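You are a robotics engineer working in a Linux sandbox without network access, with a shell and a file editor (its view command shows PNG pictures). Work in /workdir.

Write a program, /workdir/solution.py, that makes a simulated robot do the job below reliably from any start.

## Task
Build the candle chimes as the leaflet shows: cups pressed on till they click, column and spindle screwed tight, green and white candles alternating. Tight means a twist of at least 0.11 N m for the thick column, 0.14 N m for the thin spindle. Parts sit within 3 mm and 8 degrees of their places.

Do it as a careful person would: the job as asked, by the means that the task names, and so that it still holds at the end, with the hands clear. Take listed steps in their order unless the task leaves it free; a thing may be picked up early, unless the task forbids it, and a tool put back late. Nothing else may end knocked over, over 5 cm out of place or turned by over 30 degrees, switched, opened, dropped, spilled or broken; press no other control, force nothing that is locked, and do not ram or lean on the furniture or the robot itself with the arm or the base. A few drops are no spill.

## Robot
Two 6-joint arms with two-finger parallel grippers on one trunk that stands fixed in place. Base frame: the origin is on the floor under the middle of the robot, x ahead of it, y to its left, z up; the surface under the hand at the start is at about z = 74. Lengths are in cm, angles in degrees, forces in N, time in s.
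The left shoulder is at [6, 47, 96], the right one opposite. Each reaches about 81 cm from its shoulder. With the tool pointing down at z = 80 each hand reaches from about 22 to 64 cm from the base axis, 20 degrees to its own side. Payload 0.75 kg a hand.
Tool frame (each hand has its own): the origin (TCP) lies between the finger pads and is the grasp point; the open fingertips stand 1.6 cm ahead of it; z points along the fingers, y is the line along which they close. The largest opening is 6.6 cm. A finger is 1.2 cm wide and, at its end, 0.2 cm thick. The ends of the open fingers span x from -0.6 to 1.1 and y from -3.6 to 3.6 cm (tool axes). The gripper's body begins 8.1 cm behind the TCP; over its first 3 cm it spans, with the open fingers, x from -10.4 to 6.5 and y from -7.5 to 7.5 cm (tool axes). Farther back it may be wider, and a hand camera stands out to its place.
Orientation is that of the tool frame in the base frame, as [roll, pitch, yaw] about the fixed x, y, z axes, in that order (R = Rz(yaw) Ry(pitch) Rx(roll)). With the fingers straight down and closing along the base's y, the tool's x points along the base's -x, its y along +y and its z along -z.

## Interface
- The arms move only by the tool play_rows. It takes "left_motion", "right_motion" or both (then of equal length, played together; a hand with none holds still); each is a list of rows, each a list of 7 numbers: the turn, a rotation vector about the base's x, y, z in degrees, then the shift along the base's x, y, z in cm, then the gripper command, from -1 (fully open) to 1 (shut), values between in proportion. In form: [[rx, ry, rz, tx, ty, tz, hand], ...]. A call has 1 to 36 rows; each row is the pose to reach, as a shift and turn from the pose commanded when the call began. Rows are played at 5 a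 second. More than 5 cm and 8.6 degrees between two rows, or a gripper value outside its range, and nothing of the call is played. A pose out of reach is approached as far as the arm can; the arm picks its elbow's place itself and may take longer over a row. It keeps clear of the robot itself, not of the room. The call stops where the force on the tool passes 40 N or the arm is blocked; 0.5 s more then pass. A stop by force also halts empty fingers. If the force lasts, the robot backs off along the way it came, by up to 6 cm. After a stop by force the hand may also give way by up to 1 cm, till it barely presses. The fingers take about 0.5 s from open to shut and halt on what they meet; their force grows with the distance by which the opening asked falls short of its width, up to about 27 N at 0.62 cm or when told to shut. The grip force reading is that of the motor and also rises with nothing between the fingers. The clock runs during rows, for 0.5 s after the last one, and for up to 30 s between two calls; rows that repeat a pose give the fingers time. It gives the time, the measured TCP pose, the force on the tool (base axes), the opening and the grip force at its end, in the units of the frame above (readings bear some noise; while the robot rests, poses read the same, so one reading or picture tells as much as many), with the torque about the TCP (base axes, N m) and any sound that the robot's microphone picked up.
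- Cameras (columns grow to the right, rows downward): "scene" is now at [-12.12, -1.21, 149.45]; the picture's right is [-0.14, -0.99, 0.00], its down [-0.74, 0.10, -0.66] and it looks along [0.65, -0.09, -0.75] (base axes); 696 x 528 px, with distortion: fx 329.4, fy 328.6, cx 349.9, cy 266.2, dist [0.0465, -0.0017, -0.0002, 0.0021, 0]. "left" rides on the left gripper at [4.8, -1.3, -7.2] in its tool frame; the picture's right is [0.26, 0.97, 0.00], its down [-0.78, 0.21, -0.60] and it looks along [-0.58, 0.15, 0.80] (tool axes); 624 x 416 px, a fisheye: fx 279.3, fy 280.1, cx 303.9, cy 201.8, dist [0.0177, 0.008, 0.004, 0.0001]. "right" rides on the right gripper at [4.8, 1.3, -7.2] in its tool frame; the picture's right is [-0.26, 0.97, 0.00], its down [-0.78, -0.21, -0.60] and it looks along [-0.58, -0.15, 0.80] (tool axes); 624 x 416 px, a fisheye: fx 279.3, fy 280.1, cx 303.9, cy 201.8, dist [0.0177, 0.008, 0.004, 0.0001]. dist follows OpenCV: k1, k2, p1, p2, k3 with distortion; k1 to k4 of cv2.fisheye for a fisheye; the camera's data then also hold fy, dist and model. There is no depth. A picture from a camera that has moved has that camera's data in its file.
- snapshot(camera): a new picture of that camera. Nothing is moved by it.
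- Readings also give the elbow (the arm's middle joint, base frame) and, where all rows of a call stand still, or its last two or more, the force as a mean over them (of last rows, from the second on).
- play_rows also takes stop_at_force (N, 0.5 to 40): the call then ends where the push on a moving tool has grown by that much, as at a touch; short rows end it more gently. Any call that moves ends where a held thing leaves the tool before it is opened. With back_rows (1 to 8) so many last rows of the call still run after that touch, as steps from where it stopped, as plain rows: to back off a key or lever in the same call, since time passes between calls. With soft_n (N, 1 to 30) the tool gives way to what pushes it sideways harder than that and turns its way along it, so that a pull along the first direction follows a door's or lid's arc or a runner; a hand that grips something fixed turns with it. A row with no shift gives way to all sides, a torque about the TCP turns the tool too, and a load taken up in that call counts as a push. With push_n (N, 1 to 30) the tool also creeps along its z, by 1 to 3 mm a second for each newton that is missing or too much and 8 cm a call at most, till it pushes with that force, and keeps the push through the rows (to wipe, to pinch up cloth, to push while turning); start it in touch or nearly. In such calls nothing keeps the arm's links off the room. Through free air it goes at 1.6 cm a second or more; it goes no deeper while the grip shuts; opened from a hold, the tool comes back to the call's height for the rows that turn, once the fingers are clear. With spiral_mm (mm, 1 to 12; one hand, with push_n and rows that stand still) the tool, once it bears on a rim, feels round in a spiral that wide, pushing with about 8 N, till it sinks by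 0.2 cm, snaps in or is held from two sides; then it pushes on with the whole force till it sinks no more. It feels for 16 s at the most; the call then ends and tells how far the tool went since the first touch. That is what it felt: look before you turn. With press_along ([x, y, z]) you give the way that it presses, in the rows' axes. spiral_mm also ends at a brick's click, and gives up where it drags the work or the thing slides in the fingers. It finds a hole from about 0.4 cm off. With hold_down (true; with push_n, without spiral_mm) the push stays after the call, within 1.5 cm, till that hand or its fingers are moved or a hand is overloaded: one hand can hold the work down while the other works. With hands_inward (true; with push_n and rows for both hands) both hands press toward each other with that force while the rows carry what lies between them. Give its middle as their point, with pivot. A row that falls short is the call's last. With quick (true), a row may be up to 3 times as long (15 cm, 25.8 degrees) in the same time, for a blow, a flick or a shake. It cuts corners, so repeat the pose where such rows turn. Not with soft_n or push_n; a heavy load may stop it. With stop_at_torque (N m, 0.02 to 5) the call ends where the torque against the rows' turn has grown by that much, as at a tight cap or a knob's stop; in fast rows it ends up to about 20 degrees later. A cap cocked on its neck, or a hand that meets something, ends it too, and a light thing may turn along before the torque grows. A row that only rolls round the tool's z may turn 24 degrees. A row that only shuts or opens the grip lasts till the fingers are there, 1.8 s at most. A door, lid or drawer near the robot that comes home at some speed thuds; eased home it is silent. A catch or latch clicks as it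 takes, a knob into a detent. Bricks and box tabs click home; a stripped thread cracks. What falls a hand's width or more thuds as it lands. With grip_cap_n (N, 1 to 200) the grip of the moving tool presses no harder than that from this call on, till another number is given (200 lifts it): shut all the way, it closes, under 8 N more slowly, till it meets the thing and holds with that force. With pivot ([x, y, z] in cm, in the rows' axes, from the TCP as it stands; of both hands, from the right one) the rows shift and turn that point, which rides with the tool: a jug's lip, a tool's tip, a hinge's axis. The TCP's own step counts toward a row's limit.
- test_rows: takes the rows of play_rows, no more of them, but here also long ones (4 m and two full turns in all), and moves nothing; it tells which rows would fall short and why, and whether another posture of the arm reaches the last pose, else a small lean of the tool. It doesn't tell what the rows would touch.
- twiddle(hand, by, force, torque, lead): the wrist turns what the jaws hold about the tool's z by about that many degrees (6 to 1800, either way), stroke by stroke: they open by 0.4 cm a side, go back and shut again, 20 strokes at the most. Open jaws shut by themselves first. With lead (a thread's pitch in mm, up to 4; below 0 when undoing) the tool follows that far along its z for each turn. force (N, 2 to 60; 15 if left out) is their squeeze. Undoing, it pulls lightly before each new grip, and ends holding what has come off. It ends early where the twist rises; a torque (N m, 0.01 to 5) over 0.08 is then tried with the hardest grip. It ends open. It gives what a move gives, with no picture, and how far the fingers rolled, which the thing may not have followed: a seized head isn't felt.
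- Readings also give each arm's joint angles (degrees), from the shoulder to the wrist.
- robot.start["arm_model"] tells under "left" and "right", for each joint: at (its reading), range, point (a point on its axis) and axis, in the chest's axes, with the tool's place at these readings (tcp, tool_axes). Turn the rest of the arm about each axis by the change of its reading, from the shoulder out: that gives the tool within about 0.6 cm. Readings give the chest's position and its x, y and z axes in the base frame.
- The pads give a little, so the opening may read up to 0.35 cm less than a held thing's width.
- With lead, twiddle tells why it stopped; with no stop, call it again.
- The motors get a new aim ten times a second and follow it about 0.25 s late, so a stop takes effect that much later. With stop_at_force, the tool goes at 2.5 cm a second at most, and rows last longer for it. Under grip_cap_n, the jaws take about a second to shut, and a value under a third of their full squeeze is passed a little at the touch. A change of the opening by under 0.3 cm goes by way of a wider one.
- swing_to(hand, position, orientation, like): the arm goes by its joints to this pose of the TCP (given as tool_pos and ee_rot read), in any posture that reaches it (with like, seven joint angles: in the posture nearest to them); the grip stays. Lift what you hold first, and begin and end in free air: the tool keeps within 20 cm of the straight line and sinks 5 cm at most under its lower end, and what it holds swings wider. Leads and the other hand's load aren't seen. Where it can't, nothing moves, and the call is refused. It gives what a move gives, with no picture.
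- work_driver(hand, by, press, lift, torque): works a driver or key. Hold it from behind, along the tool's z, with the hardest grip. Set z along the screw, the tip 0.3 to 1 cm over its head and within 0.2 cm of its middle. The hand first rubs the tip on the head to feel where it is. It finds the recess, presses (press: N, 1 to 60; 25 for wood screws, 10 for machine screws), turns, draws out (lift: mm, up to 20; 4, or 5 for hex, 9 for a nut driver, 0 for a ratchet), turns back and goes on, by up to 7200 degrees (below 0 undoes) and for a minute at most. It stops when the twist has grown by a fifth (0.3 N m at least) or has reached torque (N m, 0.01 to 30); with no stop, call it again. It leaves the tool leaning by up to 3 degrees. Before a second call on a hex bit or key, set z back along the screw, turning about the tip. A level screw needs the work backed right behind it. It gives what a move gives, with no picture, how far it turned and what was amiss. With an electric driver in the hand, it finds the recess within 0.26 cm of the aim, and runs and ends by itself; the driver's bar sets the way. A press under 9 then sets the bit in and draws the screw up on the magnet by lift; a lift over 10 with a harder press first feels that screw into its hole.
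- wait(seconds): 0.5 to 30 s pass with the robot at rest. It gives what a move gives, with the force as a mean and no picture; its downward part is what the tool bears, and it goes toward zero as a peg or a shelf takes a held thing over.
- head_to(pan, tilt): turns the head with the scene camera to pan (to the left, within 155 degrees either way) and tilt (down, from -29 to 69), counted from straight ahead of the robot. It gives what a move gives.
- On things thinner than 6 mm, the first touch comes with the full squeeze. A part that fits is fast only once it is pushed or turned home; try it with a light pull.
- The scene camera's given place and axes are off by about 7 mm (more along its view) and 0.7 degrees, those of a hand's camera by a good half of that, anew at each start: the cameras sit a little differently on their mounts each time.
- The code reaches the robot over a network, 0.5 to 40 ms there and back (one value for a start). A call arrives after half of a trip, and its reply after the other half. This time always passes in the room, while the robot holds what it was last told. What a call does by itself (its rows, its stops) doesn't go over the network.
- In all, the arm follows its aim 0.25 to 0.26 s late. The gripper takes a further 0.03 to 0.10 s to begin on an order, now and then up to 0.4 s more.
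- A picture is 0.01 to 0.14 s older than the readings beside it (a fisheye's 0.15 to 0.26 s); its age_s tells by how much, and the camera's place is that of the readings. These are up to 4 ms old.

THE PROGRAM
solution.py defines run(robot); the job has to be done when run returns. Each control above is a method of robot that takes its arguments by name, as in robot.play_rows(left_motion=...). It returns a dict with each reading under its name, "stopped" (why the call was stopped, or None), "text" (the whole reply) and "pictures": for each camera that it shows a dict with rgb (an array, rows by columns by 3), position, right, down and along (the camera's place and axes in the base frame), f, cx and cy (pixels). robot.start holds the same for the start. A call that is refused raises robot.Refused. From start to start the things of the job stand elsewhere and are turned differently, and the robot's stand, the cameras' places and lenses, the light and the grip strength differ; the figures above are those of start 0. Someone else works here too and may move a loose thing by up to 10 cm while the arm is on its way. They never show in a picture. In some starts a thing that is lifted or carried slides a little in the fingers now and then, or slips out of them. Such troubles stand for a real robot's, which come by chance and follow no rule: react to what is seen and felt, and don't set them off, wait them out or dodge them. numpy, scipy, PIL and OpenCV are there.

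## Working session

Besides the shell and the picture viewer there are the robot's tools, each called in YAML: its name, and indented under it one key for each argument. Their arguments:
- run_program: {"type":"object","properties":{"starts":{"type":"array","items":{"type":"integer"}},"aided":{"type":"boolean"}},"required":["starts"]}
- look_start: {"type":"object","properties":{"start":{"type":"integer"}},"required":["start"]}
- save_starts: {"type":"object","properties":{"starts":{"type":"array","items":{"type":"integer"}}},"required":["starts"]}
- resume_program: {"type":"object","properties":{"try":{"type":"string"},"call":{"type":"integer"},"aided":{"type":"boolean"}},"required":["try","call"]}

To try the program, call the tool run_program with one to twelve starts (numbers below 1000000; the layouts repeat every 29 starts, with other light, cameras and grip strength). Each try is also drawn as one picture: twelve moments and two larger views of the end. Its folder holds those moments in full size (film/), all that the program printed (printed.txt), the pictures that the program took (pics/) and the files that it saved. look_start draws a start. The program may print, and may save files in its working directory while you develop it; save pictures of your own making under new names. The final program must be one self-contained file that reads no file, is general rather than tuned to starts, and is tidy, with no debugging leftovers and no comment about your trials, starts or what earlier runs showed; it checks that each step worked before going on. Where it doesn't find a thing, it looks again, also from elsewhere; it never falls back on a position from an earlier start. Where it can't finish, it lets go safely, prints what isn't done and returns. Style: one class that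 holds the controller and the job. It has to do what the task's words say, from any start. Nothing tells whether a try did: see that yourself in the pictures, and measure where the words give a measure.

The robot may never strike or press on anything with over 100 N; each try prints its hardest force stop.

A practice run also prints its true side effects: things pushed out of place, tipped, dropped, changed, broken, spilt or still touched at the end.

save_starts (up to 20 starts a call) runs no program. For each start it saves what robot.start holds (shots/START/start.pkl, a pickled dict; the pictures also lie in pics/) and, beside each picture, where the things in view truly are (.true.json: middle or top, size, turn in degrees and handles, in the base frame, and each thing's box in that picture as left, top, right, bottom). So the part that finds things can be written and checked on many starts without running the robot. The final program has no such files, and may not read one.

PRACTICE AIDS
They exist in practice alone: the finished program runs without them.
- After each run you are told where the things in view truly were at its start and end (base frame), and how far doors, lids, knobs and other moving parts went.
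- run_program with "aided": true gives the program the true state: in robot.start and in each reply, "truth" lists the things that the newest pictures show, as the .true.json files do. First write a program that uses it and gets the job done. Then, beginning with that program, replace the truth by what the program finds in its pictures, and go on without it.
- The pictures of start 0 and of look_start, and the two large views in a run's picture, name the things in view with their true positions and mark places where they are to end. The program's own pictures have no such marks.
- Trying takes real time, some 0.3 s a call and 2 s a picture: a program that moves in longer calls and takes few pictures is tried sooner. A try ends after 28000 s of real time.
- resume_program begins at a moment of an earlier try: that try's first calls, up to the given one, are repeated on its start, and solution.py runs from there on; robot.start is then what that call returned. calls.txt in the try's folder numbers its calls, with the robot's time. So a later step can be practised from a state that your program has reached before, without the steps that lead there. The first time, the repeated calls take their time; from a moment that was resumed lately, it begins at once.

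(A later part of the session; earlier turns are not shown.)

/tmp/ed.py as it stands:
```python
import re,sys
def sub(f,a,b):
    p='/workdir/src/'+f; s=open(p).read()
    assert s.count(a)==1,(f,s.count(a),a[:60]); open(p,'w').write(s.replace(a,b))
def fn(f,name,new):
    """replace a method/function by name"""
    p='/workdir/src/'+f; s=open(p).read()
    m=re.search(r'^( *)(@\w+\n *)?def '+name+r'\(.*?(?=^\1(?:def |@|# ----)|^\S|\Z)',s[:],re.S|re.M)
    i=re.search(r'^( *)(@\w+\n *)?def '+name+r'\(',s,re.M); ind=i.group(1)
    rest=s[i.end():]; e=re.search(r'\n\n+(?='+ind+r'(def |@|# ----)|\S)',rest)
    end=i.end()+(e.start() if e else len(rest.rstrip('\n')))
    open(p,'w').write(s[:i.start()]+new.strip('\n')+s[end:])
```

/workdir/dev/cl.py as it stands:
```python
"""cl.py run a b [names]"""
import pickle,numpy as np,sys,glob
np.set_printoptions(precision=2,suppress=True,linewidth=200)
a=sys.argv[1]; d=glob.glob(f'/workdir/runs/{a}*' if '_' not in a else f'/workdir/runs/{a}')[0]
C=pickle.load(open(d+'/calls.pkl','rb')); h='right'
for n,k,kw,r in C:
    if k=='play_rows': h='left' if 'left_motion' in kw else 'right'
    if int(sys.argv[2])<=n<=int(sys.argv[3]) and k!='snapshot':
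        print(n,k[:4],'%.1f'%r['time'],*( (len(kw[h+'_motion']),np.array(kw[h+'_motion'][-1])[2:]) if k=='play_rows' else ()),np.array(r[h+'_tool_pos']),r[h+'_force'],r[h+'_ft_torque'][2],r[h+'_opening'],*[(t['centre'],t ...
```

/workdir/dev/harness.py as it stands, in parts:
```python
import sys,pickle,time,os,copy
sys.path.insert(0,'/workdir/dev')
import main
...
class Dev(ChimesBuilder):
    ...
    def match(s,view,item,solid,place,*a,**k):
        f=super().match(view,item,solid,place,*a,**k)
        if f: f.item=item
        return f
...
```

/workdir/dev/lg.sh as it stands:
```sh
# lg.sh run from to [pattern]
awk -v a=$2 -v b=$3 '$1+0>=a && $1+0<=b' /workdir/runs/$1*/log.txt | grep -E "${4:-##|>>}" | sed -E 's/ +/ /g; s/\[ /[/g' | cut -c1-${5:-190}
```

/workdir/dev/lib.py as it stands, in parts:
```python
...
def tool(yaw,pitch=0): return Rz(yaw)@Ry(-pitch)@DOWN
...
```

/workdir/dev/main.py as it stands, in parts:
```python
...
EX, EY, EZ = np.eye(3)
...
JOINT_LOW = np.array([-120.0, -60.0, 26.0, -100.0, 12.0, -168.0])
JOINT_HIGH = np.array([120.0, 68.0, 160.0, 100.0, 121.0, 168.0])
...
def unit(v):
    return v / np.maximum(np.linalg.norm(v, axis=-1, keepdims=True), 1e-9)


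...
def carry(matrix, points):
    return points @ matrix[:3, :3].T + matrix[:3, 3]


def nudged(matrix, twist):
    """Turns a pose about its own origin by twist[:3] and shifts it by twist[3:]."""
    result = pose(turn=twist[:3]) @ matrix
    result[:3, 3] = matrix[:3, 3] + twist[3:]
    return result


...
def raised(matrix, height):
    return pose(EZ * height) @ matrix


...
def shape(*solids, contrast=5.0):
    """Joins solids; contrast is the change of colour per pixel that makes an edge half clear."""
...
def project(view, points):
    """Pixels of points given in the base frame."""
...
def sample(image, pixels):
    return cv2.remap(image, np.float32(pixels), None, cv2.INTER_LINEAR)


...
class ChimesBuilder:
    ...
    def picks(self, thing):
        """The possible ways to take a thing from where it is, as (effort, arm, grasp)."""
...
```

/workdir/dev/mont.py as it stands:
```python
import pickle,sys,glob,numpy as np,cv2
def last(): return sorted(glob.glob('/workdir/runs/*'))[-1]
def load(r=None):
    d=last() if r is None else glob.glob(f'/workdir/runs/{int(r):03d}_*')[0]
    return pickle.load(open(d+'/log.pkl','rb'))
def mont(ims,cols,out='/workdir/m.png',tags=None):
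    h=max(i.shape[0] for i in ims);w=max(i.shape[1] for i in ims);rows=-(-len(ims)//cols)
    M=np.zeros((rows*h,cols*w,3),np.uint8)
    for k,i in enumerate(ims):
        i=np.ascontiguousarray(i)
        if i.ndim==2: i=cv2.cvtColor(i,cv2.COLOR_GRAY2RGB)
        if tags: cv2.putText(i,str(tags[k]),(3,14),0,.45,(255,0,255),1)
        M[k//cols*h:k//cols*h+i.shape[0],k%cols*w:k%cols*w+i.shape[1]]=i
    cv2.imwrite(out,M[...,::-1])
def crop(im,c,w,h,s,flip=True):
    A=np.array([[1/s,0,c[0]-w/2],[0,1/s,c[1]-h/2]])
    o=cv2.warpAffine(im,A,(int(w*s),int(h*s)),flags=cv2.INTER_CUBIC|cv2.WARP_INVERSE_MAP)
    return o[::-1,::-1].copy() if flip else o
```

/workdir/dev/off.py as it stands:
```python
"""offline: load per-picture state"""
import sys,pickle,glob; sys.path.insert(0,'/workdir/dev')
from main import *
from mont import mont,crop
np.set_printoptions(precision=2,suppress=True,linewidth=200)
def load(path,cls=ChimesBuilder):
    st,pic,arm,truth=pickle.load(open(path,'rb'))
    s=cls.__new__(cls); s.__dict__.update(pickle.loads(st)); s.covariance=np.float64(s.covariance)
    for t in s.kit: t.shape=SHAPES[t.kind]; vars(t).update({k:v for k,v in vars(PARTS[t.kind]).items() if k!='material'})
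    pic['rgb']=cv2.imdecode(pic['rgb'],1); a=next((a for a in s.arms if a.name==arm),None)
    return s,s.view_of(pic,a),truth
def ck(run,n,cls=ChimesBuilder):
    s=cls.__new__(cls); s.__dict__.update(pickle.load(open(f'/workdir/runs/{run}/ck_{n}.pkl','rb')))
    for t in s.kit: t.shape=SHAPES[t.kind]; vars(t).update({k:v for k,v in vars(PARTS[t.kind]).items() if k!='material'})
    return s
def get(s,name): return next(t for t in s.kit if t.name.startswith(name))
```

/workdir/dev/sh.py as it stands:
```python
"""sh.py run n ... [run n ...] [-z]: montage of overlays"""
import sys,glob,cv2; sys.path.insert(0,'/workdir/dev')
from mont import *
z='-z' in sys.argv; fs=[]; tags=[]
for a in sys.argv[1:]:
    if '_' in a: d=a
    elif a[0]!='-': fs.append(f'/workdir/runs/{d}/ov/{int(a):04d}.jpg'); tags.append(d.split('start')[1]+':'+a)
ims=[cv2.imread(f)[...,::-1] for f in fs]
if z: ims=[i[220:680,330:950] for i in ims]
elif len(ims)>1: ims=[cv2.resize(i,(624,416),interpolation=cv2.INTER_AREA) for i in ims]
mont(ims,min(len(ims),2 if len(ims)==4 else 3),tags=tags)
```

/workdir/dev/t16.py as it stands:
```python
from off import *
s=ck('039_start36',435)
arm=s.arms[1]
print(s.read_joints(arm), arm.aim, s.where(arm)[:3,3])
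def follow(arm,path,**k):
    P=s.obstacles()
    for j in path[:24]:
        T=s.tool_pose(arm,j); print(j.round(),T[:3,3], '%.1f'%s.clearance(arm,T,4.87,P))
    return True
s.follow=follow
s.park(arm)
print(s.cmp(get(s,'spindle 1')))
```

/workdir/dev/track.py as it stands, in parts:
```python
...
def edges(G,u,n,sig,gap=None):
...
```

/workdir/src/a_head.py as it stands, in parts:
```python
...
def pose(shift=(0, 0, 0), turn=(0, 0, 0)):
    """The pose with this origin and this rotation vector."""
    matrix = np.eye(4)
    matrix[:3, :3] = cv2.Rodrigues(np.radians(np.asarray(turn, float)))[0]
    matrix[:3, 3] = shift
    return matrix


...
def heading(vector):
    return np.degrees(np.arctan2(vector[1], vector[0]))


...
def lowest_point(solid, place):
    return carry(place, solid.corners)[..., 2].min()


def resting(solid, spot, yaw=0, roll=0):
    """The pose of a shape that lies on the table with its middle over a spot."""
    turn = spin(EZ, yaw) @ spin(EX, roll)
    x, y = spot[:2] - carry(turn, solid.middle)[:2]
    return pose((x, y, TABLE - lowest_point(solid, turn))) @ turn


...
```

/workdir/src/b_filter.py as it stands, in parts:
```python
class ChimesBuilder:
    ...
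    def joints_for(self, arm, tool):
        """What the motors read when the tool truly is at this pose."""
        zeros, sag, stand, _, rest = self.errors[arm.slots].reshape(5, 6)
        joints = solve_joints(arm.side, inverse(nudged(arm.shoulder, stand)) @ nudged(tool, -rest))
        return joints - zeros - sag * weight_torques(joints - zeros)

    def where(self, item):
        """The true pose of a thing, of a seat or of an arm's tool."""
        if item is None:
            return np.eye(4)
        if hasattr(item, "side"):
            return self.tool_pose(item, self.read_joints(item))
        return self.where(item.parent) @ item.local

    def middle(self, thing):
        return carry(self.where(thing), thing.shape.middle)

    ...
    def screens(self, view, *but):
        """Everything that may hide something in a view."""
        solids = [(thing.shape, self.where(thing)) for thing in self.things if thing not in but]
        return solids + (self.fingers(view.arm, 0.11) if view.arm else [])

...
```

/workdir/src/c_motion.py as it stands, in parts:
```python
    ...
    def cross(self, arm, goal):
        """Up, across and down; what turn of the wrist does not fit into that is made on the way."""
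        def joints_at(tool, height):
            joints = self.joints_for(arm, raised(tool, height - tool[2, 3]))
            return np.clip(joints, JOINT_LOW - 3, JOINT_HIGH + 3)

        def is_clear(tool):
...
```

```bash
cd /workdir; export OMP_NUM_THREADS=1; cat > /tmp/e.py <<'E'
import sys; sys.path.insert(0,'/workdir/dev')
from ed import *
sub('c_motion.py','''            joints = self.joints_for(arm, raised(tool, height - tool[2, 3]))
            return np.clip(joints, JOINT_LOW - 3, JOINT_HIGH + 3)
''','''            # Where the arm cannot get so high with the tool as it is, the tool leans outward.
            axis = unit(np.cross((tool - arm.shoulder)[:3, 3], EZ))
            for angle in range(0, 60, 2):
                joints = self.joints_for(arm, nudged(tool, np.r_[axis * angle, 0, 0, height - tool[2, 3]]))
                if joints[2] > JOINT_LOW[2] - 3:
                    break
            return np.clip(joints, JOINT_LOW - 3, JOINT_HIGH + 3)
''')
E
python3 /tmp/e.py; sh dev/build.sh; sed -i '$d' dev/t16.py; python3 dev/t16.py | head -9; sh dev/lg.sh 039_start36 438 600 '##' 170 | grep -v "roll\|taken\|picked" | head -70
```

```text
[ 65.01  57.38  32.01   0.93  88.83 158.2 ] [ 65.07  56.69  30.91   0.86  89.48 158.47] [30.68  6.04 87.4 ]
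[ 65.  58.  28.   1.  92. 158.] [30.68  6.04 88.9 ] 2.6
[ 65.  55.  28.   1.  93. 158.] [30.68  6.04 91.9 ] 3.5
[ 64.  54.  29.   1.  93. 157.] [31.12  5.56 92.38] 3.3
[ 64.  53.  30.   1.  93. 157.] [31.56  5.05 92.87] 3.1
[ 63.  52.  32.   1.  93. 156.] [32.02  4.49 93.39] 2.7
[ 62.  50.  33.   1.  93. 155.] [32.5   3.86 93.95] 2.6
[ 62.  49.  35.   1.  93. 154.] [33.01  3.15 94.56] 2.7
[ 61.  47.  37.   1.  93. 153.] [33.55  2.32 95.22] 3.1
438 ## take left candle 2 tilt 20 w 1.08 [29.14 52.05 57.5 7.35 52.44 -30.8 ] t=735
452 ## lose candle 2 est [59.78 15.85 85.25] yaw 97.0 lean 22.3 | true [58.7, 20.5, 77.6] -84.0 0 t=765
452 ## SAY Trying again: candle 2 has left the fingers.
456 ## sight 1s candle[73. 25.]90 t=770
458 ## take left candle 4 tilt 20 w 1.08 [19.8 41.76 77.47 12.08 44.95 -44.44] t=774
466 ## lower candle 4 on cup 2 t=786
475 ## lowered True [0.07 -0.01 0.11] F [-4.4, 5.3, 6.1] [51.19 45.09 67.79 12.54 77.41 -122.54] t=805
479 ## left [0.02 -0.01 0.07] candle 4 est [33.59 5.69 79.29] yaw 11.7 lean 0.4 | true [33.7, 5.9, 79.2] 162.0 0 t=809
479 ## take left candle 1 tilt 20 w 1.08 [24.89 46.13 69. 9.23 47.7 -37.01] t=809
487 ## lower candle 1 on cup 3 t=823
497 ## SAY Trying again: candle 1 has not gone onto its seat.
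497 ## lose candle 2 est [73.07 26.77 77.26] yaw -0.9 lean 175.5 | true [57.7, 30.6, 77.6] -84.0 0 t=841
501 ## sight 0s candle[37. 23.]90 t=856
506 ## lower candle 1 on cup 3 t=870
518 ## lowered True [-0.09 0.04 -0.04] F [-1.1, 3.0, 6.7] [74.42 36.23 85. -26.41 63.77 111.15] t=900
522 ## left [-0.03 0.03 -0.01] candle 1 est [26.19 4.15 79.19] yaw 11.8 lean 0.5 | true [26.4, 4.4, 79.2] -4.0 0 t=904
522 ## take left candle 3 tilt 20 w 1.08 [14.48 38.42 83.97 14.71 43.02 -52.1 ] t=904
533 ## lower candle 3 on cup 1 t=922
545 ## lowered True [0.06 0.03 0.06] F [-2.0, 3.6, 7.1] [53.47 51.99 54.16 16.47 73.42 -90.8 ] t=941
549 ## left [0.02 -0.01 0.06] candle 3 est [35.01 -1.61 79.28] yaw 11.8 lean 0.1 | true [35.2, -1.4, 79.2] -168.0 0 t=945
549 ## take left candle 2 tilt 64 w 1.08 [20.96 32.55 113.64 38.35 42.95 54.66] t=945
560 ## lower candle 2 on [37.09 22. ] t=965
560 ## lowered False [-1.53 -2.13 3.18] F [4.8, -2.1, -8.0] [21.63 27.5 115.45 35.8 44.42 60.82] t=965
560 ## lower candle 2 on [37.09 26. ] t=965
560 ## lowered False [-1.53 -6.13 3.18] F [4.8, -2.1, -8.0] [21.63 27.5 115.45 35.8 44.42 60.82] t=965
560 ## lower candle 2 on [33.09 22. ] t=965
560 ## lowered False [2.47 -2.13 3.18] F [4.8, -2.1, -8.0] [21.63 27.5 115.45 35.8 44.42 60.82] t=965
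560 ## lower candle 2 on [41.09 22. ] t=965
560 ## lowered False [-5.53 -2.13 3.18] F [4.8, -2.1, -8.0] [21.63 27.5 115.45 35.8 44.42 60.82] t=965
560 ## lower candle 2 on [33.09 26. ] t=965
560 ## lowered False [2.47 -6.13 3.18] F [4.8, -2.1, -8.0] [21.63 27.5 115.45 35.8 44.42 60.82] t=965
560 ## lower candle 2 on [37.09 18. ] t=965
560 ## lowered False [-1.53 1.87 3.18] F [4.8, -2.1, -8.0] [21.63 27.5 115.45 35.8 44.42 60.82] t=965
565 ## lose candle 2 est [40.9 22.16 74.72] yaw -64.6 lean 90.5 | true [41.6, 22.7, 74.6] -65.0 90 t=979
568 ## sight 0s candle[42. 22.]90 t=986
570 ## take left candle 2 tilt 92 w 1.08 [33.35 37.39 96.35 -5.41 45.35 58.97] t=988
580 ## lower candle 2 on [41.09 22. ] t=1002
580 ## lowered False [-2.56 -0.95 3.21] F [-0.3, 1.4, -7.4] [34.23 33.32 97.05 -7.03 48.93 60.71] t=1002
580 ## lower candle 2 on [41.09 26. ] t=1002
580 ## lowered False [-2.56 -4.95 3.21] F [-0.3, 1.4, -7.4] [34.23 33.32 97.05 -7.03 48.93 60.71] t=1002
580 ## lower candle 2 on [45.09 22. ] t=1002
580 ## lowered False [-6.56 -0.95 3.21] F [-0.3, 1.4, -7.4] [34.23 33.32 97.05 -7.03 48.93 60.71] t=1002
580 ## lower candle 2 on [37.09 22. ] t=1002
580 ## lowered False [1.44 -0.95 3.21] F [-0.3, 1.4, -7.4] [34.23 33.32 97.05 -7.03 48.93 60.71] t=1002
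580 ## lower candle 2 on [41.09 18. ] t=1002
580 ## lowered False [-2.56 3.05 3.21] F [-0.3, 1.4, -7.4] [34.23 33.32 97.05 -7.03 48.93 60.71] t=1002
580 ## lower candle 2 on [45.09 26. ] t=1002
580 ## lowered False [-6.56 -4.95 3.21] F [-0.3, 1.4, -7.4] [34.23 33.32 97.05 -7.03 48.93 60.71] t=1002
584 ## lose candle 2 est [41.02 22. 74.77] yaw 174.9 lean 88.9 | true [41.2, 22.3, 74.6] -5.0 90 t=1011
587 ## sight 1s candle[41. 22.]90 t=1017
589 ## lose candle 2 est [41.31 21.9 74.28] yaw 173.2 lean 94.0 | true [41.2, 22.3, 74.6] -5.0 90 t=1019
591 ## sight 1s candle[41. 22.]90 t=1024
593 ## SAY Cannot go on: no hand can bring candle 2 to its seat.
596 ## SAY Not done: candle 2, wheel 1, striker 1, striker 2.
```

```bash
cd /workdir; export OMP_NUM_THREADS=1; cat > dev/t16.py <<'E'
from off import *
for n in (549,570):
  s=ck('039_start36',n)
  t=get(s,'candle 2'); W=s.where(t); print(W[:3,3],W[:3,2],lowest_point(t.shape,W),t.relays)
  P=s.picks(t); print(len(P),sorted({(a.name[0],g.tilt,round(float(e),1)) for e,a,g in P if abs(g.tilt)<70})[:20])
  W2=resting(t.shape,s.middle(t),heading(W[:2,2]),90); print(W2[:3,2])
  for y in range(0,360,30):
    t.local=resting(t.shape,s.middle(t),y,90); P=[p for p in s.picks(t) if abs(p[2].tilt)<=55]
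    print(round(heading(t.local[:2,2])),len(P),[(a.name[0],g.tilt,round(float(e),1)) for e,a,g in P[:3]])
E
python3 dev/t16.py; grep -n "def resting" -A12 src/a_head.py; grep -n "def downward" -A6 src/a_head.py;  grep -n "def fingertips" -A6 src/a_head.py
```

```text
[35.79 20.   74.55] [ 0.38  0.92 -0.03] 73.78286147473348 0
40 [('l', -68, 5.3), ('l', 64, 2.4), ('l', 68, 2.6)]
[ 0.92 -0.38  0.  ]
-90 7 [('l', -48, 4.4), ('l', -48, 4.5), ('l', -52, 4.5)]
-60 2 [('l', 54, 1.5), ('l', 47, 1.6)]
-30 2 [('l', 54, 1.6), ('l', 47, 2.0)]
0 2 [('l', 54, 1.6), ('l', 47, 5.0)]
30 2 [('l', 54, 1.7), ('l', 47, 2.2)]
60 2 [('l', 47, 1.5), ('l', 54, 1.8)]
90 2 [('l', 47, 2.0), ('l', 54, 2.2)]
120 0 []
150 0 []
180 3 [('l', -52, 5.5), ('l', -48, 6.0), ('l', -52, 6.5)]
-150 1 [('l', 47, 2.9)]
-120 5 [('l', -52, 4.6), ('l', -52, 4.8), ('l', -52, 5.1)]
[38.88 21.06 74.29] [ 0.91  0.42 -0.01] 73.6283445541437 1
2 []
[ 0.42 -0.91  0.  ]
-90 2 [('l', 54, 1.6), ('l', 47, 2.8)]
-60 1 [('l', 54, 2.8)]
-30 1 [('l', 54, 6.7)]
0 0 []
30 4 [('l', 54, 4.3), ('l', -52, 4.4), ('l', -48, 4.4)]
60 2 [('l', 47, 1.4), ('l', 54, 1.7)]
90 2 [('l', 47, 1.7), ('l', 54, 1.9)]
120 1 [('l', -52, 6.5)]
150 0 []
180 1 [('l', 54, 2.9)]
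-150 2 [('l', 47, 1.7), ('l', 54, 1.9)]
-120 9 [('l', -52, 4.5), ('l', -48, 4.5), ('l', -52, 4.6)]
592:def resting(solid, spot, yaw=0, roll=0):
593-    """The pose of a shape that lies on the table with its middle over a spot."""
594-    turn = spin(EZ, yaw) @ spin(EX, roll)
595-    x, y = spot[:2] - carry(turn, solid.middle)[:2]
596-    return pose((x, y, TABLE - lowest_point(solid, turn))) @ turn
597-
598-
599-def overlap(view, solid, place, material, seen, reach):
600-    """Slides a silhouette over a map by up to reach cells; gives its best match and that pose."""
601-    half = int(1.5 * solid.radius * MAP_SCALE) + 8
602-    middle = on_level(view, project(view, carry(place, solid.middle[None])), TABLE)[0, :2]
603-    cell = np.clip(np.round((middle - MAP_ORIGIN) * MAP_SCALE), 0, np.subtract(MAP_SIZE, 1))
604-    inside = silhouette(view, solid, place, cell - half, (2 * half + 1,) * 2)
135:def downward(point, yaw, tilt=0.0):
136-    """A tool pose with the fingers down, the camera facing yaw, and the fingers tilted that way."""
137-    return pose(point, EZ * yaw) @ spin(EY, 180 - tilt)
138-
139-
140-def hand_boxes(opening):
141-    """Boxes round both fingers together, and round the hand's body with a margin."""
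157:def fingertips(tool, opening):
158-    return carry(tool, corners_of([[[-0.16, -opening / 2, 1.6], [0.83, opening / 2, 1.6]]]))
159-
160-
161-def box_distance(boxes, place, points):
162-    """The least distance between points and boxes that ride on a pose."""
163-    local = carry(inverse(place), points)
```

```bash
cd /workdir; export OMP_NUM_THREADS=1; grep -n "def lowest_point" -A10 src/a_head.py; grep -n "def fit_shape" -A62 src/a_head.py | tail -32; sh dev/lg.sh 039_start31 690 760 '##|>>|misfit' 170 | grep -v "roll\|stops so far: ., the hardest at 40 N'\]\|lowered False" | head -60
```

```text
588:def lowest_point(solid, place):
589-    return carry(place, solid.corners)[..., 2].min()
590-
591-
592-def resting(solid, spot, yaw=0, roll=0):
593-    """The pose of a shape that lies on the table with its middle over a spot."""
594-    turn = spin(EZ, yaw) @ spin(EX, roll)
595-    x, y = spot[:2] - carry(turn, solid.middle)[:2]
596-    return pose((x, y, TABLE - lowest_point(solid, turn))) @ turn
597-
598-
547-    smooth = cv2.GaussianBlur(np.float32(view.rgb) + 2, (0, 0), 1.0 if view.fisheye else 0.3)
548-    flat = sample(smooth, project(view, points).reshape(*seen.shape, 2)) + 0.01
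549-    middle = np.r_[flat[(seen > 0.5) & (abs(MAP_POINTS - [42, -5, TABLE]) < [18, 48, 1]).all(2)], [[1, 1, 1]]]
550-    middle = middle[middle[:, 2] > 0.65 * np.percentile(middle[:, 2], 90)]
551-    red, green, blue = np.moveaxis(flat / np.median(middle, 0), 2, 0)
552-    around = cv2.medianBlur(np.uint8(np.clip(green, 0, 2) * 120), 35) / 120 + 0.01
553-    warm, leaf = ramp(blue / red, 0.88, 0.55), ramp(green / red, 1.1, 1.3)
554-    pale = ramp(np.minimum(red - 0.5, blue), 0.3, 0.45)
555-    uneven = cv2.morphologyEx(ramp(abs(green / around - 1), 0.06, 0.2), cv2.MORPH_CLOSE, np.ones((5, 5)))
556-    paper = (green > 1.33) & (warm < 0.3) & (seen > 0.5) & (MAP_POINTS[..., 0] > 50)
557-    paper = cv2.morphologyEx(np.uint8(paper), cv2.MORPH_OPEN, np.ones((11, 11)))
558-    seen = np.float32(seen)
559-    if paper.sum() > 60 * MAP_SCALE ** 2:
560-        leaflet = cv2.convexHull(cv2.findNonZero(paper))
561-        cv2.polylines(cv2.fillConvexPoly(seen, leaflet, 0), [leaflet], True, 0, 5)
562-    return dict(seen=seen, bare=(green > 0.62) & (warm < 0.3), green=leaf, striker=np.maximum(warm, leaf),
563-                brass=warm * (1 - 0.5 * pale), wood=warm * ramp(blue / red, 0.1, 0.4),
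564-                white=ramp(red / around, 1.08, 1.3) * (1 - warm), steel=uneven * (1 - 2 * np.maximum(warm, leaf)))
565-
566-
567-def table_top(bare):
568-    """The least and greatest x and y of the table, from a map of where it is bare."""
569-    def extent(profile, places):
570-        return places[np.convolve(profile > 0.5, np.ones(17), "same") > 16][[0, -1]] + [-1, 1]
571-
572-    xs, ys = MAP_POINTS[0, :, 0], MAP_POINTS[:, 0, 1]
573-    depth = extent(bare[abs(ys + 5) < 50].mean(0) * (xs > 22), xs)
574-    return np.c_[depth, extent(bare[:, abs(xs - depth[0] - 4) < 3].mean(1), ys)]
575-
576-
577-def silhouette(view, solid, place, corner=(0, 0), size=MAP_SIZE):
578-    """The part of the table that a shape hides, in a window of the maps."""
691 misfit [0.09 0.78] lean 160 [-0.1, -3.1, 4.6]
693 misfit [0.11 0.22] lean 159 [-0.6, 3.2, 7.5]
693 ## lowered True [-0.09 -0.06 0.22] F [-0.6, 3.2, 7.5] [73.17 47.59 63.38 -23.83 66.06 79.67] t=1298
697 ## left [-0.02 -0.03 0.04] candle 4 est [28.86 -4.81 79.25] yaw 16.5 lean 0.3 | true [28.1, -4.8, 79.2] -60.0 0 t=1302
697 ## take left candle 1 tilt 20 w 1.08 [49.39 36.66 87.46 -9.24 38.79 13.49] t=1302
703 ## taken 1.05 [-0.3 0.53 -0.1 0.19 0.06 0.17] t=1313
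705 ## picked 1.05 [-1.03 -0.63 -0.11 0.01 0.13 0.16] t=1315
705 ## lower candle 1 on cup 3 t=1315
707 misfit [0.41 3.76] lean 161 [2.2, -3.7, 3.3]
709 misfit [0.22 2.19] lean 161 [1.6, -1.6, 4.1]
712 misfit [0.09 0.52] lean 160 [-0.2, 1.6, 4.5]
714 misfit [0.14 0.07] lean 160 [-1.0, 0.4, 7.4]
714 ## lowered True [0.14 0. 0.07] F [-1.0, 0.4, 7.4] [53. 55.39 47.61 17.43 78.32 -88.13] t=1329
718 ## left [0.02 -0.01 0.06] candle 1 est [36. -2.7 79.28] yaw 16.4 lean 0.4 | true [35.3, -2.6, 79.2] 167.0 0 t=1332
718 ## take left candle 3 tilt 20 w 1.08 [31.39 33.57 93.21 21.94 50.41 -84.77] t=1332
725 ## taken 1.05 [0.4 0.28 0.03 0.07 0.02 -0.05] t=1344
727 ## picked 1.05 [-0.63 -0.85 0.03 -0.07 0.09 -0.07] t=1346
727 ## lower candle 3 on cup 4 t=1346
730 misfit [3.22 8.06] lean 154 [1.6, -3.3, 5.1]
730 ## SAY Trying again: candle 3 has turned in the fingers.
730 ## lower candle 3 on cup 4 t=1355
730 ## lower candle 3 on [27. 14.] t=1355
732 misfit [4.61 2.01] lean 145 [1.6, -1.3, 4.1]
732 ## SAY Trying again: candle 3 has turned in the fingers.
732 ## lower candle 3 on cup 4 t=1362
735 misfit [3.85 4.82] lean 85 [1.0, -6.2, 3.3]
735 ## SAY Trying again: candle 3 has turned in the fingers.
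735 ## lower candle 3 on cup 4 t=1372
735 ## lower candle 3 on [27. 14.] t=1372
735 ## lower candle 3 on [31. 16.] t=1372
735 ## lower candle 3 on [35. 14.] t=1372
735 ## lower candle 3 on [27. 18.] t=1372
735 ## lower candle 3 on [35. 18.] t=1372
735 ## lower candle 3 on [31. 20.] t=1372
738 >> ['stops so far: 1, the hardest at 40 N', 'stopped in row 10 (left hand): the force on the tool passed its limit at 40 N (the readings are from after the stop); the
740 ## lose candle 3 est [31.11 15.1 78.02] yaw 113.0 lean 91.2 | true [27.4, 15.0, 74.6] -86.0 90 t=1389
744 ## sight 0s candle[28. 15.]90 t=1395
748 ## take left candle 3 tilt -92 w 1.08 [57.11 28.82 114.38 1.81 38.2 54.55] t=1402
757 ## taken 1.05 [0.22 -0.25 -0.07 -0.01 -0.09 -0.06] t=1415
759 ## picked 1.05 [0.11 1.18 -0.07 -0.06 -0.05 -0.04] t=1417
759 ## lower candle 3 on [29. 16.] t=1417
759 ## lower candle 3 on [33. 16.] t=1417
759 ## lower candle 3 on [29. 20.] t=1417
759 ## lower candle 3 on [33. 20.] t=1417
759 ## lower candle 3 on [29. 24.] t=1417
759 ## lower candle 3 on [33. 24.] t=1417
```

```bash
cd /workdir; export OMP_NUM_THREADS=1; sh dev/lg.sh 039_start31 727 736 'fit.*candle 3' 200;  python3 dev/cl.py 039_start31 725 739 | cut -c1-200; python3 dev/sh.py 039_start31 727 730 732 735
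```

```text
727 fit ok sc 0.78 sur 1.0 vis 0.82 d 14 [-1.25 -0.84 0.35 0.06 -0.13 0.07] candle 3 est [44.09 17.11 80.98] yaw 82.7 lean 1.5 | true [43.3, 17.2, 81.0] -97.0 1
730 fit BAD sc 0.84 sur 0.1 vis 0.82 d 14 [-0.08 -0.34 -0.08 -0. -0.03 0.01] candle 3 est [27.18 2.42 83. ] yaw -148.2 lean 0.4 | true [26.4, 2.4, 82.9] 61.0 1
730 fit ok sc 0.42 sur 6.6 vis 0.62 d 12 [-10.9 10.77 -1.36 -1.08 -1.41 1.74] candle 3 est [27.87 2.31 86.34] yaw -144.8 lean 45.5 | true [26.4, 2.4, 82.9] 61.0 1
732 fit BAD sc 0.24 sur 0.5 vis 0.67 d 12 [-2.06 1.02 0.73 -0.05 -0.18 0.09] candle 3 est [27.07 14.3 79.21] yaw -149.6 lean 0.1 | true [23.6, 13.4, 77.2] 69.0 46
732 fit ok sc 0.57 sur 8.7 vis 0.82 d 13 [0.75 1.07 -0.54 -1.96 -0.41 -0.18] candle 3 est [25. 13.81 77.54] yaw -141.2 lean 60.4 | true [23.6, 13.4, 77.2] 69.0 46
735 fit BAD sc 0.68 sur 4.8 vis 0.82 d 13 [7.11 -0.44 0.83 -0. 0.21 -0.16] candle 3 est [26.97 2.43 82.44] yaw -103.3 lean 0.6 | true [26.2, 2.3, 81.7] 103.0 15
735 fit BAD sc 0.34 sur 5.5 vis 0.79 d 11 [16.26 -9. -3.42 0.62 1.99 -0.51] candle 3 est [26.61 1.19 82.49] yaw -96.8 lean 59.7 | true [26.2, 2.3, 81.7] 103.0 15
725 play 1343.9 2 [ 0.34  0.45 -0.08  1.09  1.  ] [43.   17.5  80.53] [9.1, -5.5, -0.8] -0.05 1.05 
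726 play 1345.8 7 [ 0.25  0.34 -0.11  4.42  1.  ] [43.08 17.57 83.87] [-0.7, 0.3, -7.5] 0.06 1.05 
728 play 1351.0 20 [90.77 -6.91 -6.71  7.86  1.  ] [36.9  10.69 93.56] [-9.5, 11.6, -2.2] -0.01 1.05 
729 play 1355.0 17 [38.75 -9.58 -7.54 -7.71  1.  ] [27.28  2.9  86.44] [1.6, -3.3, 5.1] 0.13 1.05 
731 play 1361.8 24 [-2.98 -1.61 12.11 -7.04  1.  ] [25.67 15.2  79.43] [1.6, -1.3, 4.1] -0.12 1.05 
733 play 1370.8 36 [ 40.82   1.2  -13.29   6.37   1.  ] [26.81  1.74 85.51] [0.9, -4.0, 3.5] 0.07 1.05 
734 play 1371.5 1 [0. 0. 0. 0. 1.] [26.79  1.78 85.36] [1.0, -6.2, 3.3] 0.07 1.05 
736 play 1379.0 22 [-130.44    3.07    1.66   11.89    1.  ] [29.77  3.23 95.1 ] [10.7, -28.1, 1.9] 0.12 1.05 
737 play 1384.7 26 [-85.67  -0.63  13.37 -17.2    1.  ] [29.44 16.8  80.55] [0.8, -2.0, 4.1] -0.02 1.05 
738 play 1387.0 12 [-0.61 -0.03 -0.55 -3.8   1.  ] [29.29 15.74 79.73] [-1.1, 0.4, 5.4] 0.11 1.28 
739 play 1387.8 1 [0. 0. 0. 0. 1.] [29.45 15.87 79.74] [0.8, -0.5, -0.3] -0.01 1.05 
```

View /workdir/m.png

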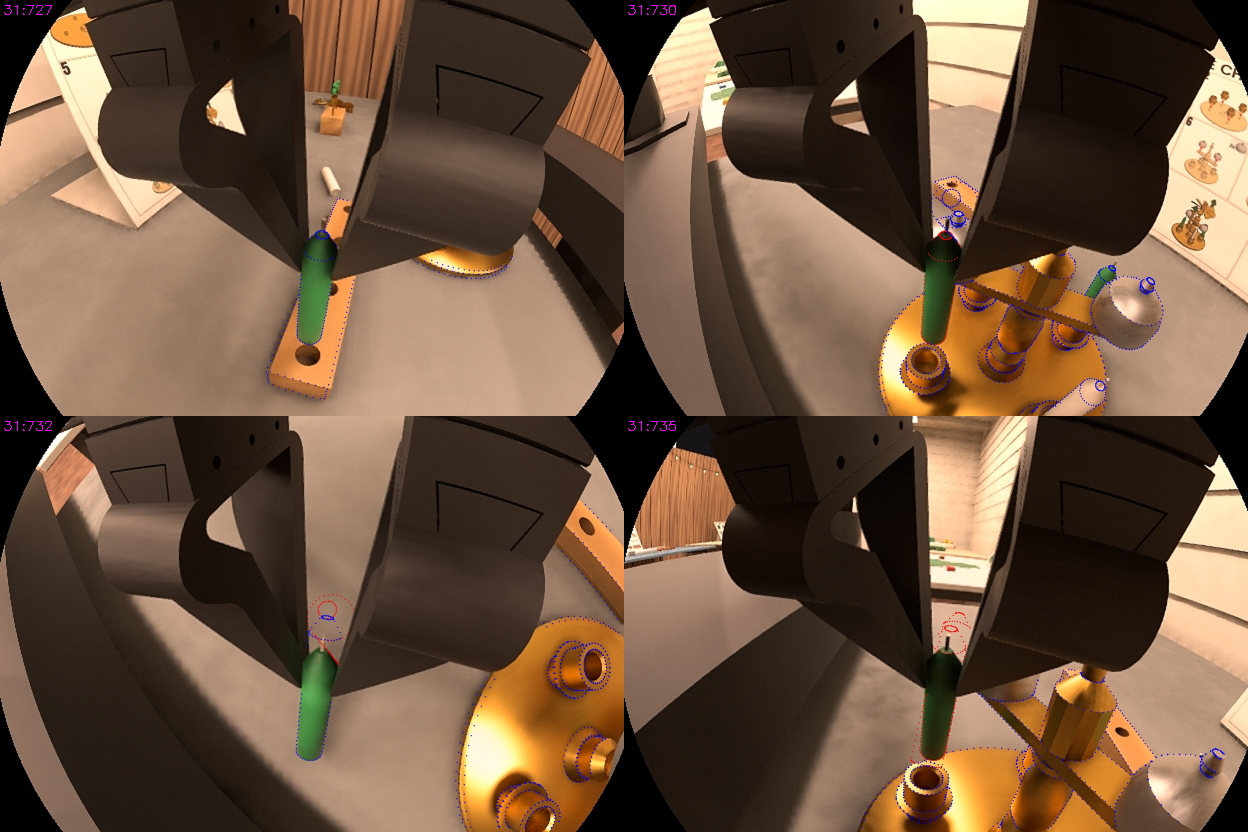

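```bash
cd /workdir; grep -n "def wax_colour" -A22 src/a_head.py
```

```text
527:def wax_colour(view, fit):
528-    """Whether a fitted candle is green or white; None if it looks like brass or wood."""
529-    points = fit.edges.points[fit.edges.rim] * [0.5, 0.5, 1]
530-    red, green, blue = np.median(sample(view.rgb, project(view, carry(fit.pose, points))[None])[0], 0)
531-    return "green" if green > 1.3 * red else "white" if blue > 0.45 * red else None
532-
533-
534-MAP_ORIGIN, MAP_SCALE, MAP_SIZE = np.array([14.0, -78.0]), 4, (284, 568)
535-MAP_POINTS = np.dstack([*np.meshgrid(*(MAP_ORIGIN[k] + np.arange(MAP_SIZE[k]) / MAP_SCALE for k in (0, 1))),
536-                        np.full(MAP_SIZE[::-1], TABLE)])
537-
538-
539-def ramp(values, low, high):
540-    return np.float32(np.clip((values - low) / (high - low), 0, 1))
541-
542-
543-def table_maps(view, seen):
544-    """The picture laid flat on the table, as maps of how strongly each material shows."""
545-    points = MAP_POINTS.reshape(-1, 3)
546-    seen = seen * in_frame(view, points).reshape(MAP_SIZE[::-1])
547-    smooth = cv2.GaussianBlur(np.float32(view.rgb) + 2, (0, 0), 1.0 if view.fisheye else 0.3)
548-    flat = sample(smooth, project(view, points).reshape(*seen.shape, 2)) + 0.01
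549-    middle = np.r_[flat[(seen > 0.5) & (abs(MAP_POINTS - [42, -5, TABLE]) < [18, 48, 1]).all(2)], [[1, 1, 1]]]
```

```bash
cd /workdir; export OMP_NUM_THREADS=1; cat > dev/t16.py <<'E'
from off import *
import re,random,os
random.seed(1)
out=[]
for run in sorted(glob.glob('/workdir/runs/03[2789]_*')):
    L=[l for l in open(run+'/log.txt') if ' fit ' in l and 'candle' in l and float(re.search(r'sc (\S+)',l)[1])>0.5]
    bad=[l for l in L if 'BAD' in l and float(re.search(r'sur (\S+)',l)[1])<30]
    for l in random.sample(L,min(len(L),14))+bad[:6]:
        n=int(l.split()[0]); name=re.search(r'(candle \d)',l)[1]
        try:
            s,v,tr=load(f'{run}/ov/{n:04d}.pkl'); t=get(s,name)
            if not t.found: continue
            f=s.match(v,t,t.shape,s.where(t),s.screens(v,t))
        except Exception as e: continue
        if not f or f.score<0.5: continue
        m=carry(f.pose,t.shape.middle)
        c=min([x for x in tr or [] if 'chime candle' in x['name']],key=lambda x:np.linalg.norm(m-x['centre']),default=None)
        k=c['name'][0] if c and np.linalg.norm(m-c['centre'])<2 else '?'
        p=f.edges.points[f.edges.rim]*[.5,.5,1]
        r,g,b=np.median(sample(v.rgb,project(v,carry(f.pose,p))[None])[0],0)
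        out.append((k,run[-11:],n,float(r),float(g),float(b),f.score,f.edges.share))
pickle.dump(out,open('/tmp/col.pkl','wb'))
for k in 'gw?':
    A=[o for o in out if o[0]==k]; print(k,len(A))
    for key,nm in((lambda o:o[4]/o[3],'g/r'),(lambda o:o[5]/o[3],'b/r'),(lambda o:o[4]**2/o[3]/max(o[5],1),'gg/rb'),(lambda o:o[5]/o[4],'b/g')):
        v=sorted(map(key,A)); print(' ',nm,np.round(v[:8],2),np.round(np.median(v),2),np.round(v[-6:],2))
E
timeout 550 python3 dev/t16.py
```

```text
g 158
  g/r [0.64 0.81 0.84 0.88 0.99 0.99 1.09 1.2 ] 2.03 [2.29 2.29 2.31 2.31 2.34 2.34]
  b/r [0.38 0.4  0.42 0.43 0.62 0.68 0.71 0.74] 1.1 [1.31 1.31 1.31 1.32 1.33 1.34]
  gg/rb [0.97 1.08 1.14 1.22 1.63 1.78 2.06 2.4 ] 3.7 [4.21 4.22 4.23 4.25 4.26 4.5 ]
  b/g [0.39 0.4  0.45 0.46 0.46 0.46 0.47 0.47] 0.55 [0.63 0.63 0.73 0.74 0.82 0.84]
w 179Traceback (most recent call last):
  File "/workdir/dev/t16.py", line 26, in <module>
    v=sorted(map(key,A)); print(' ',nm,np.round(v[:8],2),np.round(np.median(v),2),np.round(v[-6:],2))
  File "/workdir/dev/t16.py", line 25, in <lambda>
    for key,nm in((lambda o:o[4]/o[3],'g/r'),(lambda o:o[5]/o[3],'b/r'),(lambda o:o[4]**2/o[3]/max(o[5],1),'gg/rb'),(lambda o:o[5]/o[4],'b/g')):
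                            ~~~~^~~~~
ZeroDivisionError: float division by zero
```

```bash
cd /workdir; export OMP_NUM_THREADS=1; cat > dev/t17.py <<'E'
from off import *
out=pickle.load(open('/tmp/col.pkl','rb'))
for o in out:
    k,run,n,r,g,b,sc,sh=o
    if k=='g' and g<1.45*r or k=='w' and (b<0.52*r or g>1.08*r or r<20) or k=='?': print(k,run,n,int(r),int(g),int(b),'%.2f %.2f'%(sc,sh))
E
python3 dev/t17.py
```

```text
? 032_start32 14 252 245 230 0.80 0.78
g 032_start45 106 42 34 28 0.56 0.22
g 032_start48 59 32 27 20 0.69 0.41
g 032_start49 16 132 131 107 0.64 0.66
? 032_start49 14 47 42 35 0.65 0.69
w 037_start34 598 59 39 9 0.74 0.25
w 037_start34 598 59 39 9 0.74 0.25
g 037_start35 619 91 80 39 0.67 0.58
g 038_start37 270 33 39 29 0.81 0.26
w 039_start31 118 141 97 63 0.67 0.09
w 039_start31 109 154 106 69 0.60 0.11
w 039_start31 118 141 97 63 0.67 0.09
g 039_start31 520 42 27 16 0.68 0.55
w 039_start31 693 61 37 18 0.54 0.09
g 039_start31 730 49 54 21 0.84 0.82
g 039_start31 735 48 47 19 0.68 0.82
g 039_start36 537 61 80 50 0.55 0.45
w 039_start36 535 0 0 0 0.81 0.08
```

```bash
cd /workdir; export OMP_NUM_THREADS=1; grep -n '"candle":' -A2 src/a_head.py | tail -4; cat > dev/t17.py <<'E'
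from off import *
out=pickle.load(open('/tmp/col.pkl','rb')); done=set()
for o in out:
    k,run,n,r,g,b,sc,sh=o
    if (k=='g' and g<1.45*r or k=='w' and (b<0.52*r or g>1.08*r or r<20) or k=='?') and (run,n,sc) not in done:
        done.add((run,n,sc))
        s,v,tr=load(f'/workdir/runs/{run}/ov/{n:04d}.pkl')
        for t in s.things:
            if t.kind!='candle': continue
            f=s.match(v,t,t.shape,s.where(t),s.screens(v,t))
            if not f or abs(f.score-sc)>1e-4: continue
            p=f.edges.points[f.edges.rim]*[.5,.5,1]; q=p[p[:,2]<5.2]
            c=np.median(sample(v.rgb,project(v,carry(f.pose,q))[None])[0],0) if len(q) else None
            print(k,run,n,t.name,t.material,int(r),int(g),int(b),'%.2f %.2f'%(sc,sh),len(p),len(q),c,'d %.0f'%np.linalg.norm(s.middle(t)-v.pose[:3,3]))
E
python3 dev/t17.py
```

```text
--
314:    "candle": shape(lathe([(0, 0), (0.59, 0), (0.59, 5.6), (0.21, 6.2), (0, 6.2)])),
315-    "wheel": shape(
316-        lathe([(0, 0), (0.88, 0), (0.88, 3.4), (0.27, 3.4), (0.27, 3)]),
? 032_start32 14 candle 4 white 252 245 230 0.80 0.78 61 35 [241. 232. 212.] d 28
g 032_start45 106 candle 1 green 42 34 28 0.56 0.22 22 17 [42. 34. 28.] d 22
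g 032_start48 59 candle 1 green 32 27 20 0.69 0.41 32 17 [33. 29. 19.] d 26
g 032_start49 16 candle 3 green 132 131 107 0.64 0.66 47 20 [ 78.5 104.5  63.5] d 42
? 032_start49 14 candle 2 white 47 42 35 0.65 0.69 54 32 [47. 41. 34.] d 36
w 037_start34 598 candle 4 white 59 39 9 0.74 0.25 25 16 [62.  42.5 10. ] d 25
g 037_start35 619 candle 3 green 91 80 39 0.67 0.58 38 16 [96. 69. 32.] d 27
g 038_start37 270 candle 1 green 33 39 29 0.81 0.26 20 10 [32.5 39.5 29. ] d 21
w 039_start31 118 candle 4 white 141 97 63 0.67 0.09 11 11 [141.  97.  63.] d 17
w 039_start31 109 candle 4 white 154 106 69 0.60 0.11 13 13 [154. 106.  69.] d 17
g 039_start31 520 candle 3 green 42 27 16 0.68 0.55 38 17 [68. 89. 38.] d 38
w 039_start31 693 candle 2 white 61 37 18 0.54 0.09 9 9 [61. 37. 18.] d 26
g 039_start31 730 candle 3 green 49 54 21 0.84 0.82 70 52 [51.  61.  24.5] d 11
g 039_start31 735 candle 3 green 48 47 19 0.68 0.82 68 46 [41. 46. 17.] d 11
g 039_start36 537 candle 1 green 61 80 50 0.55 0.45 28 6 [23.5 35.  17. ] d 17
w 039_start36 535 candle 4 white 0 0 0 0.81 0.08 9 0 None d 13
```

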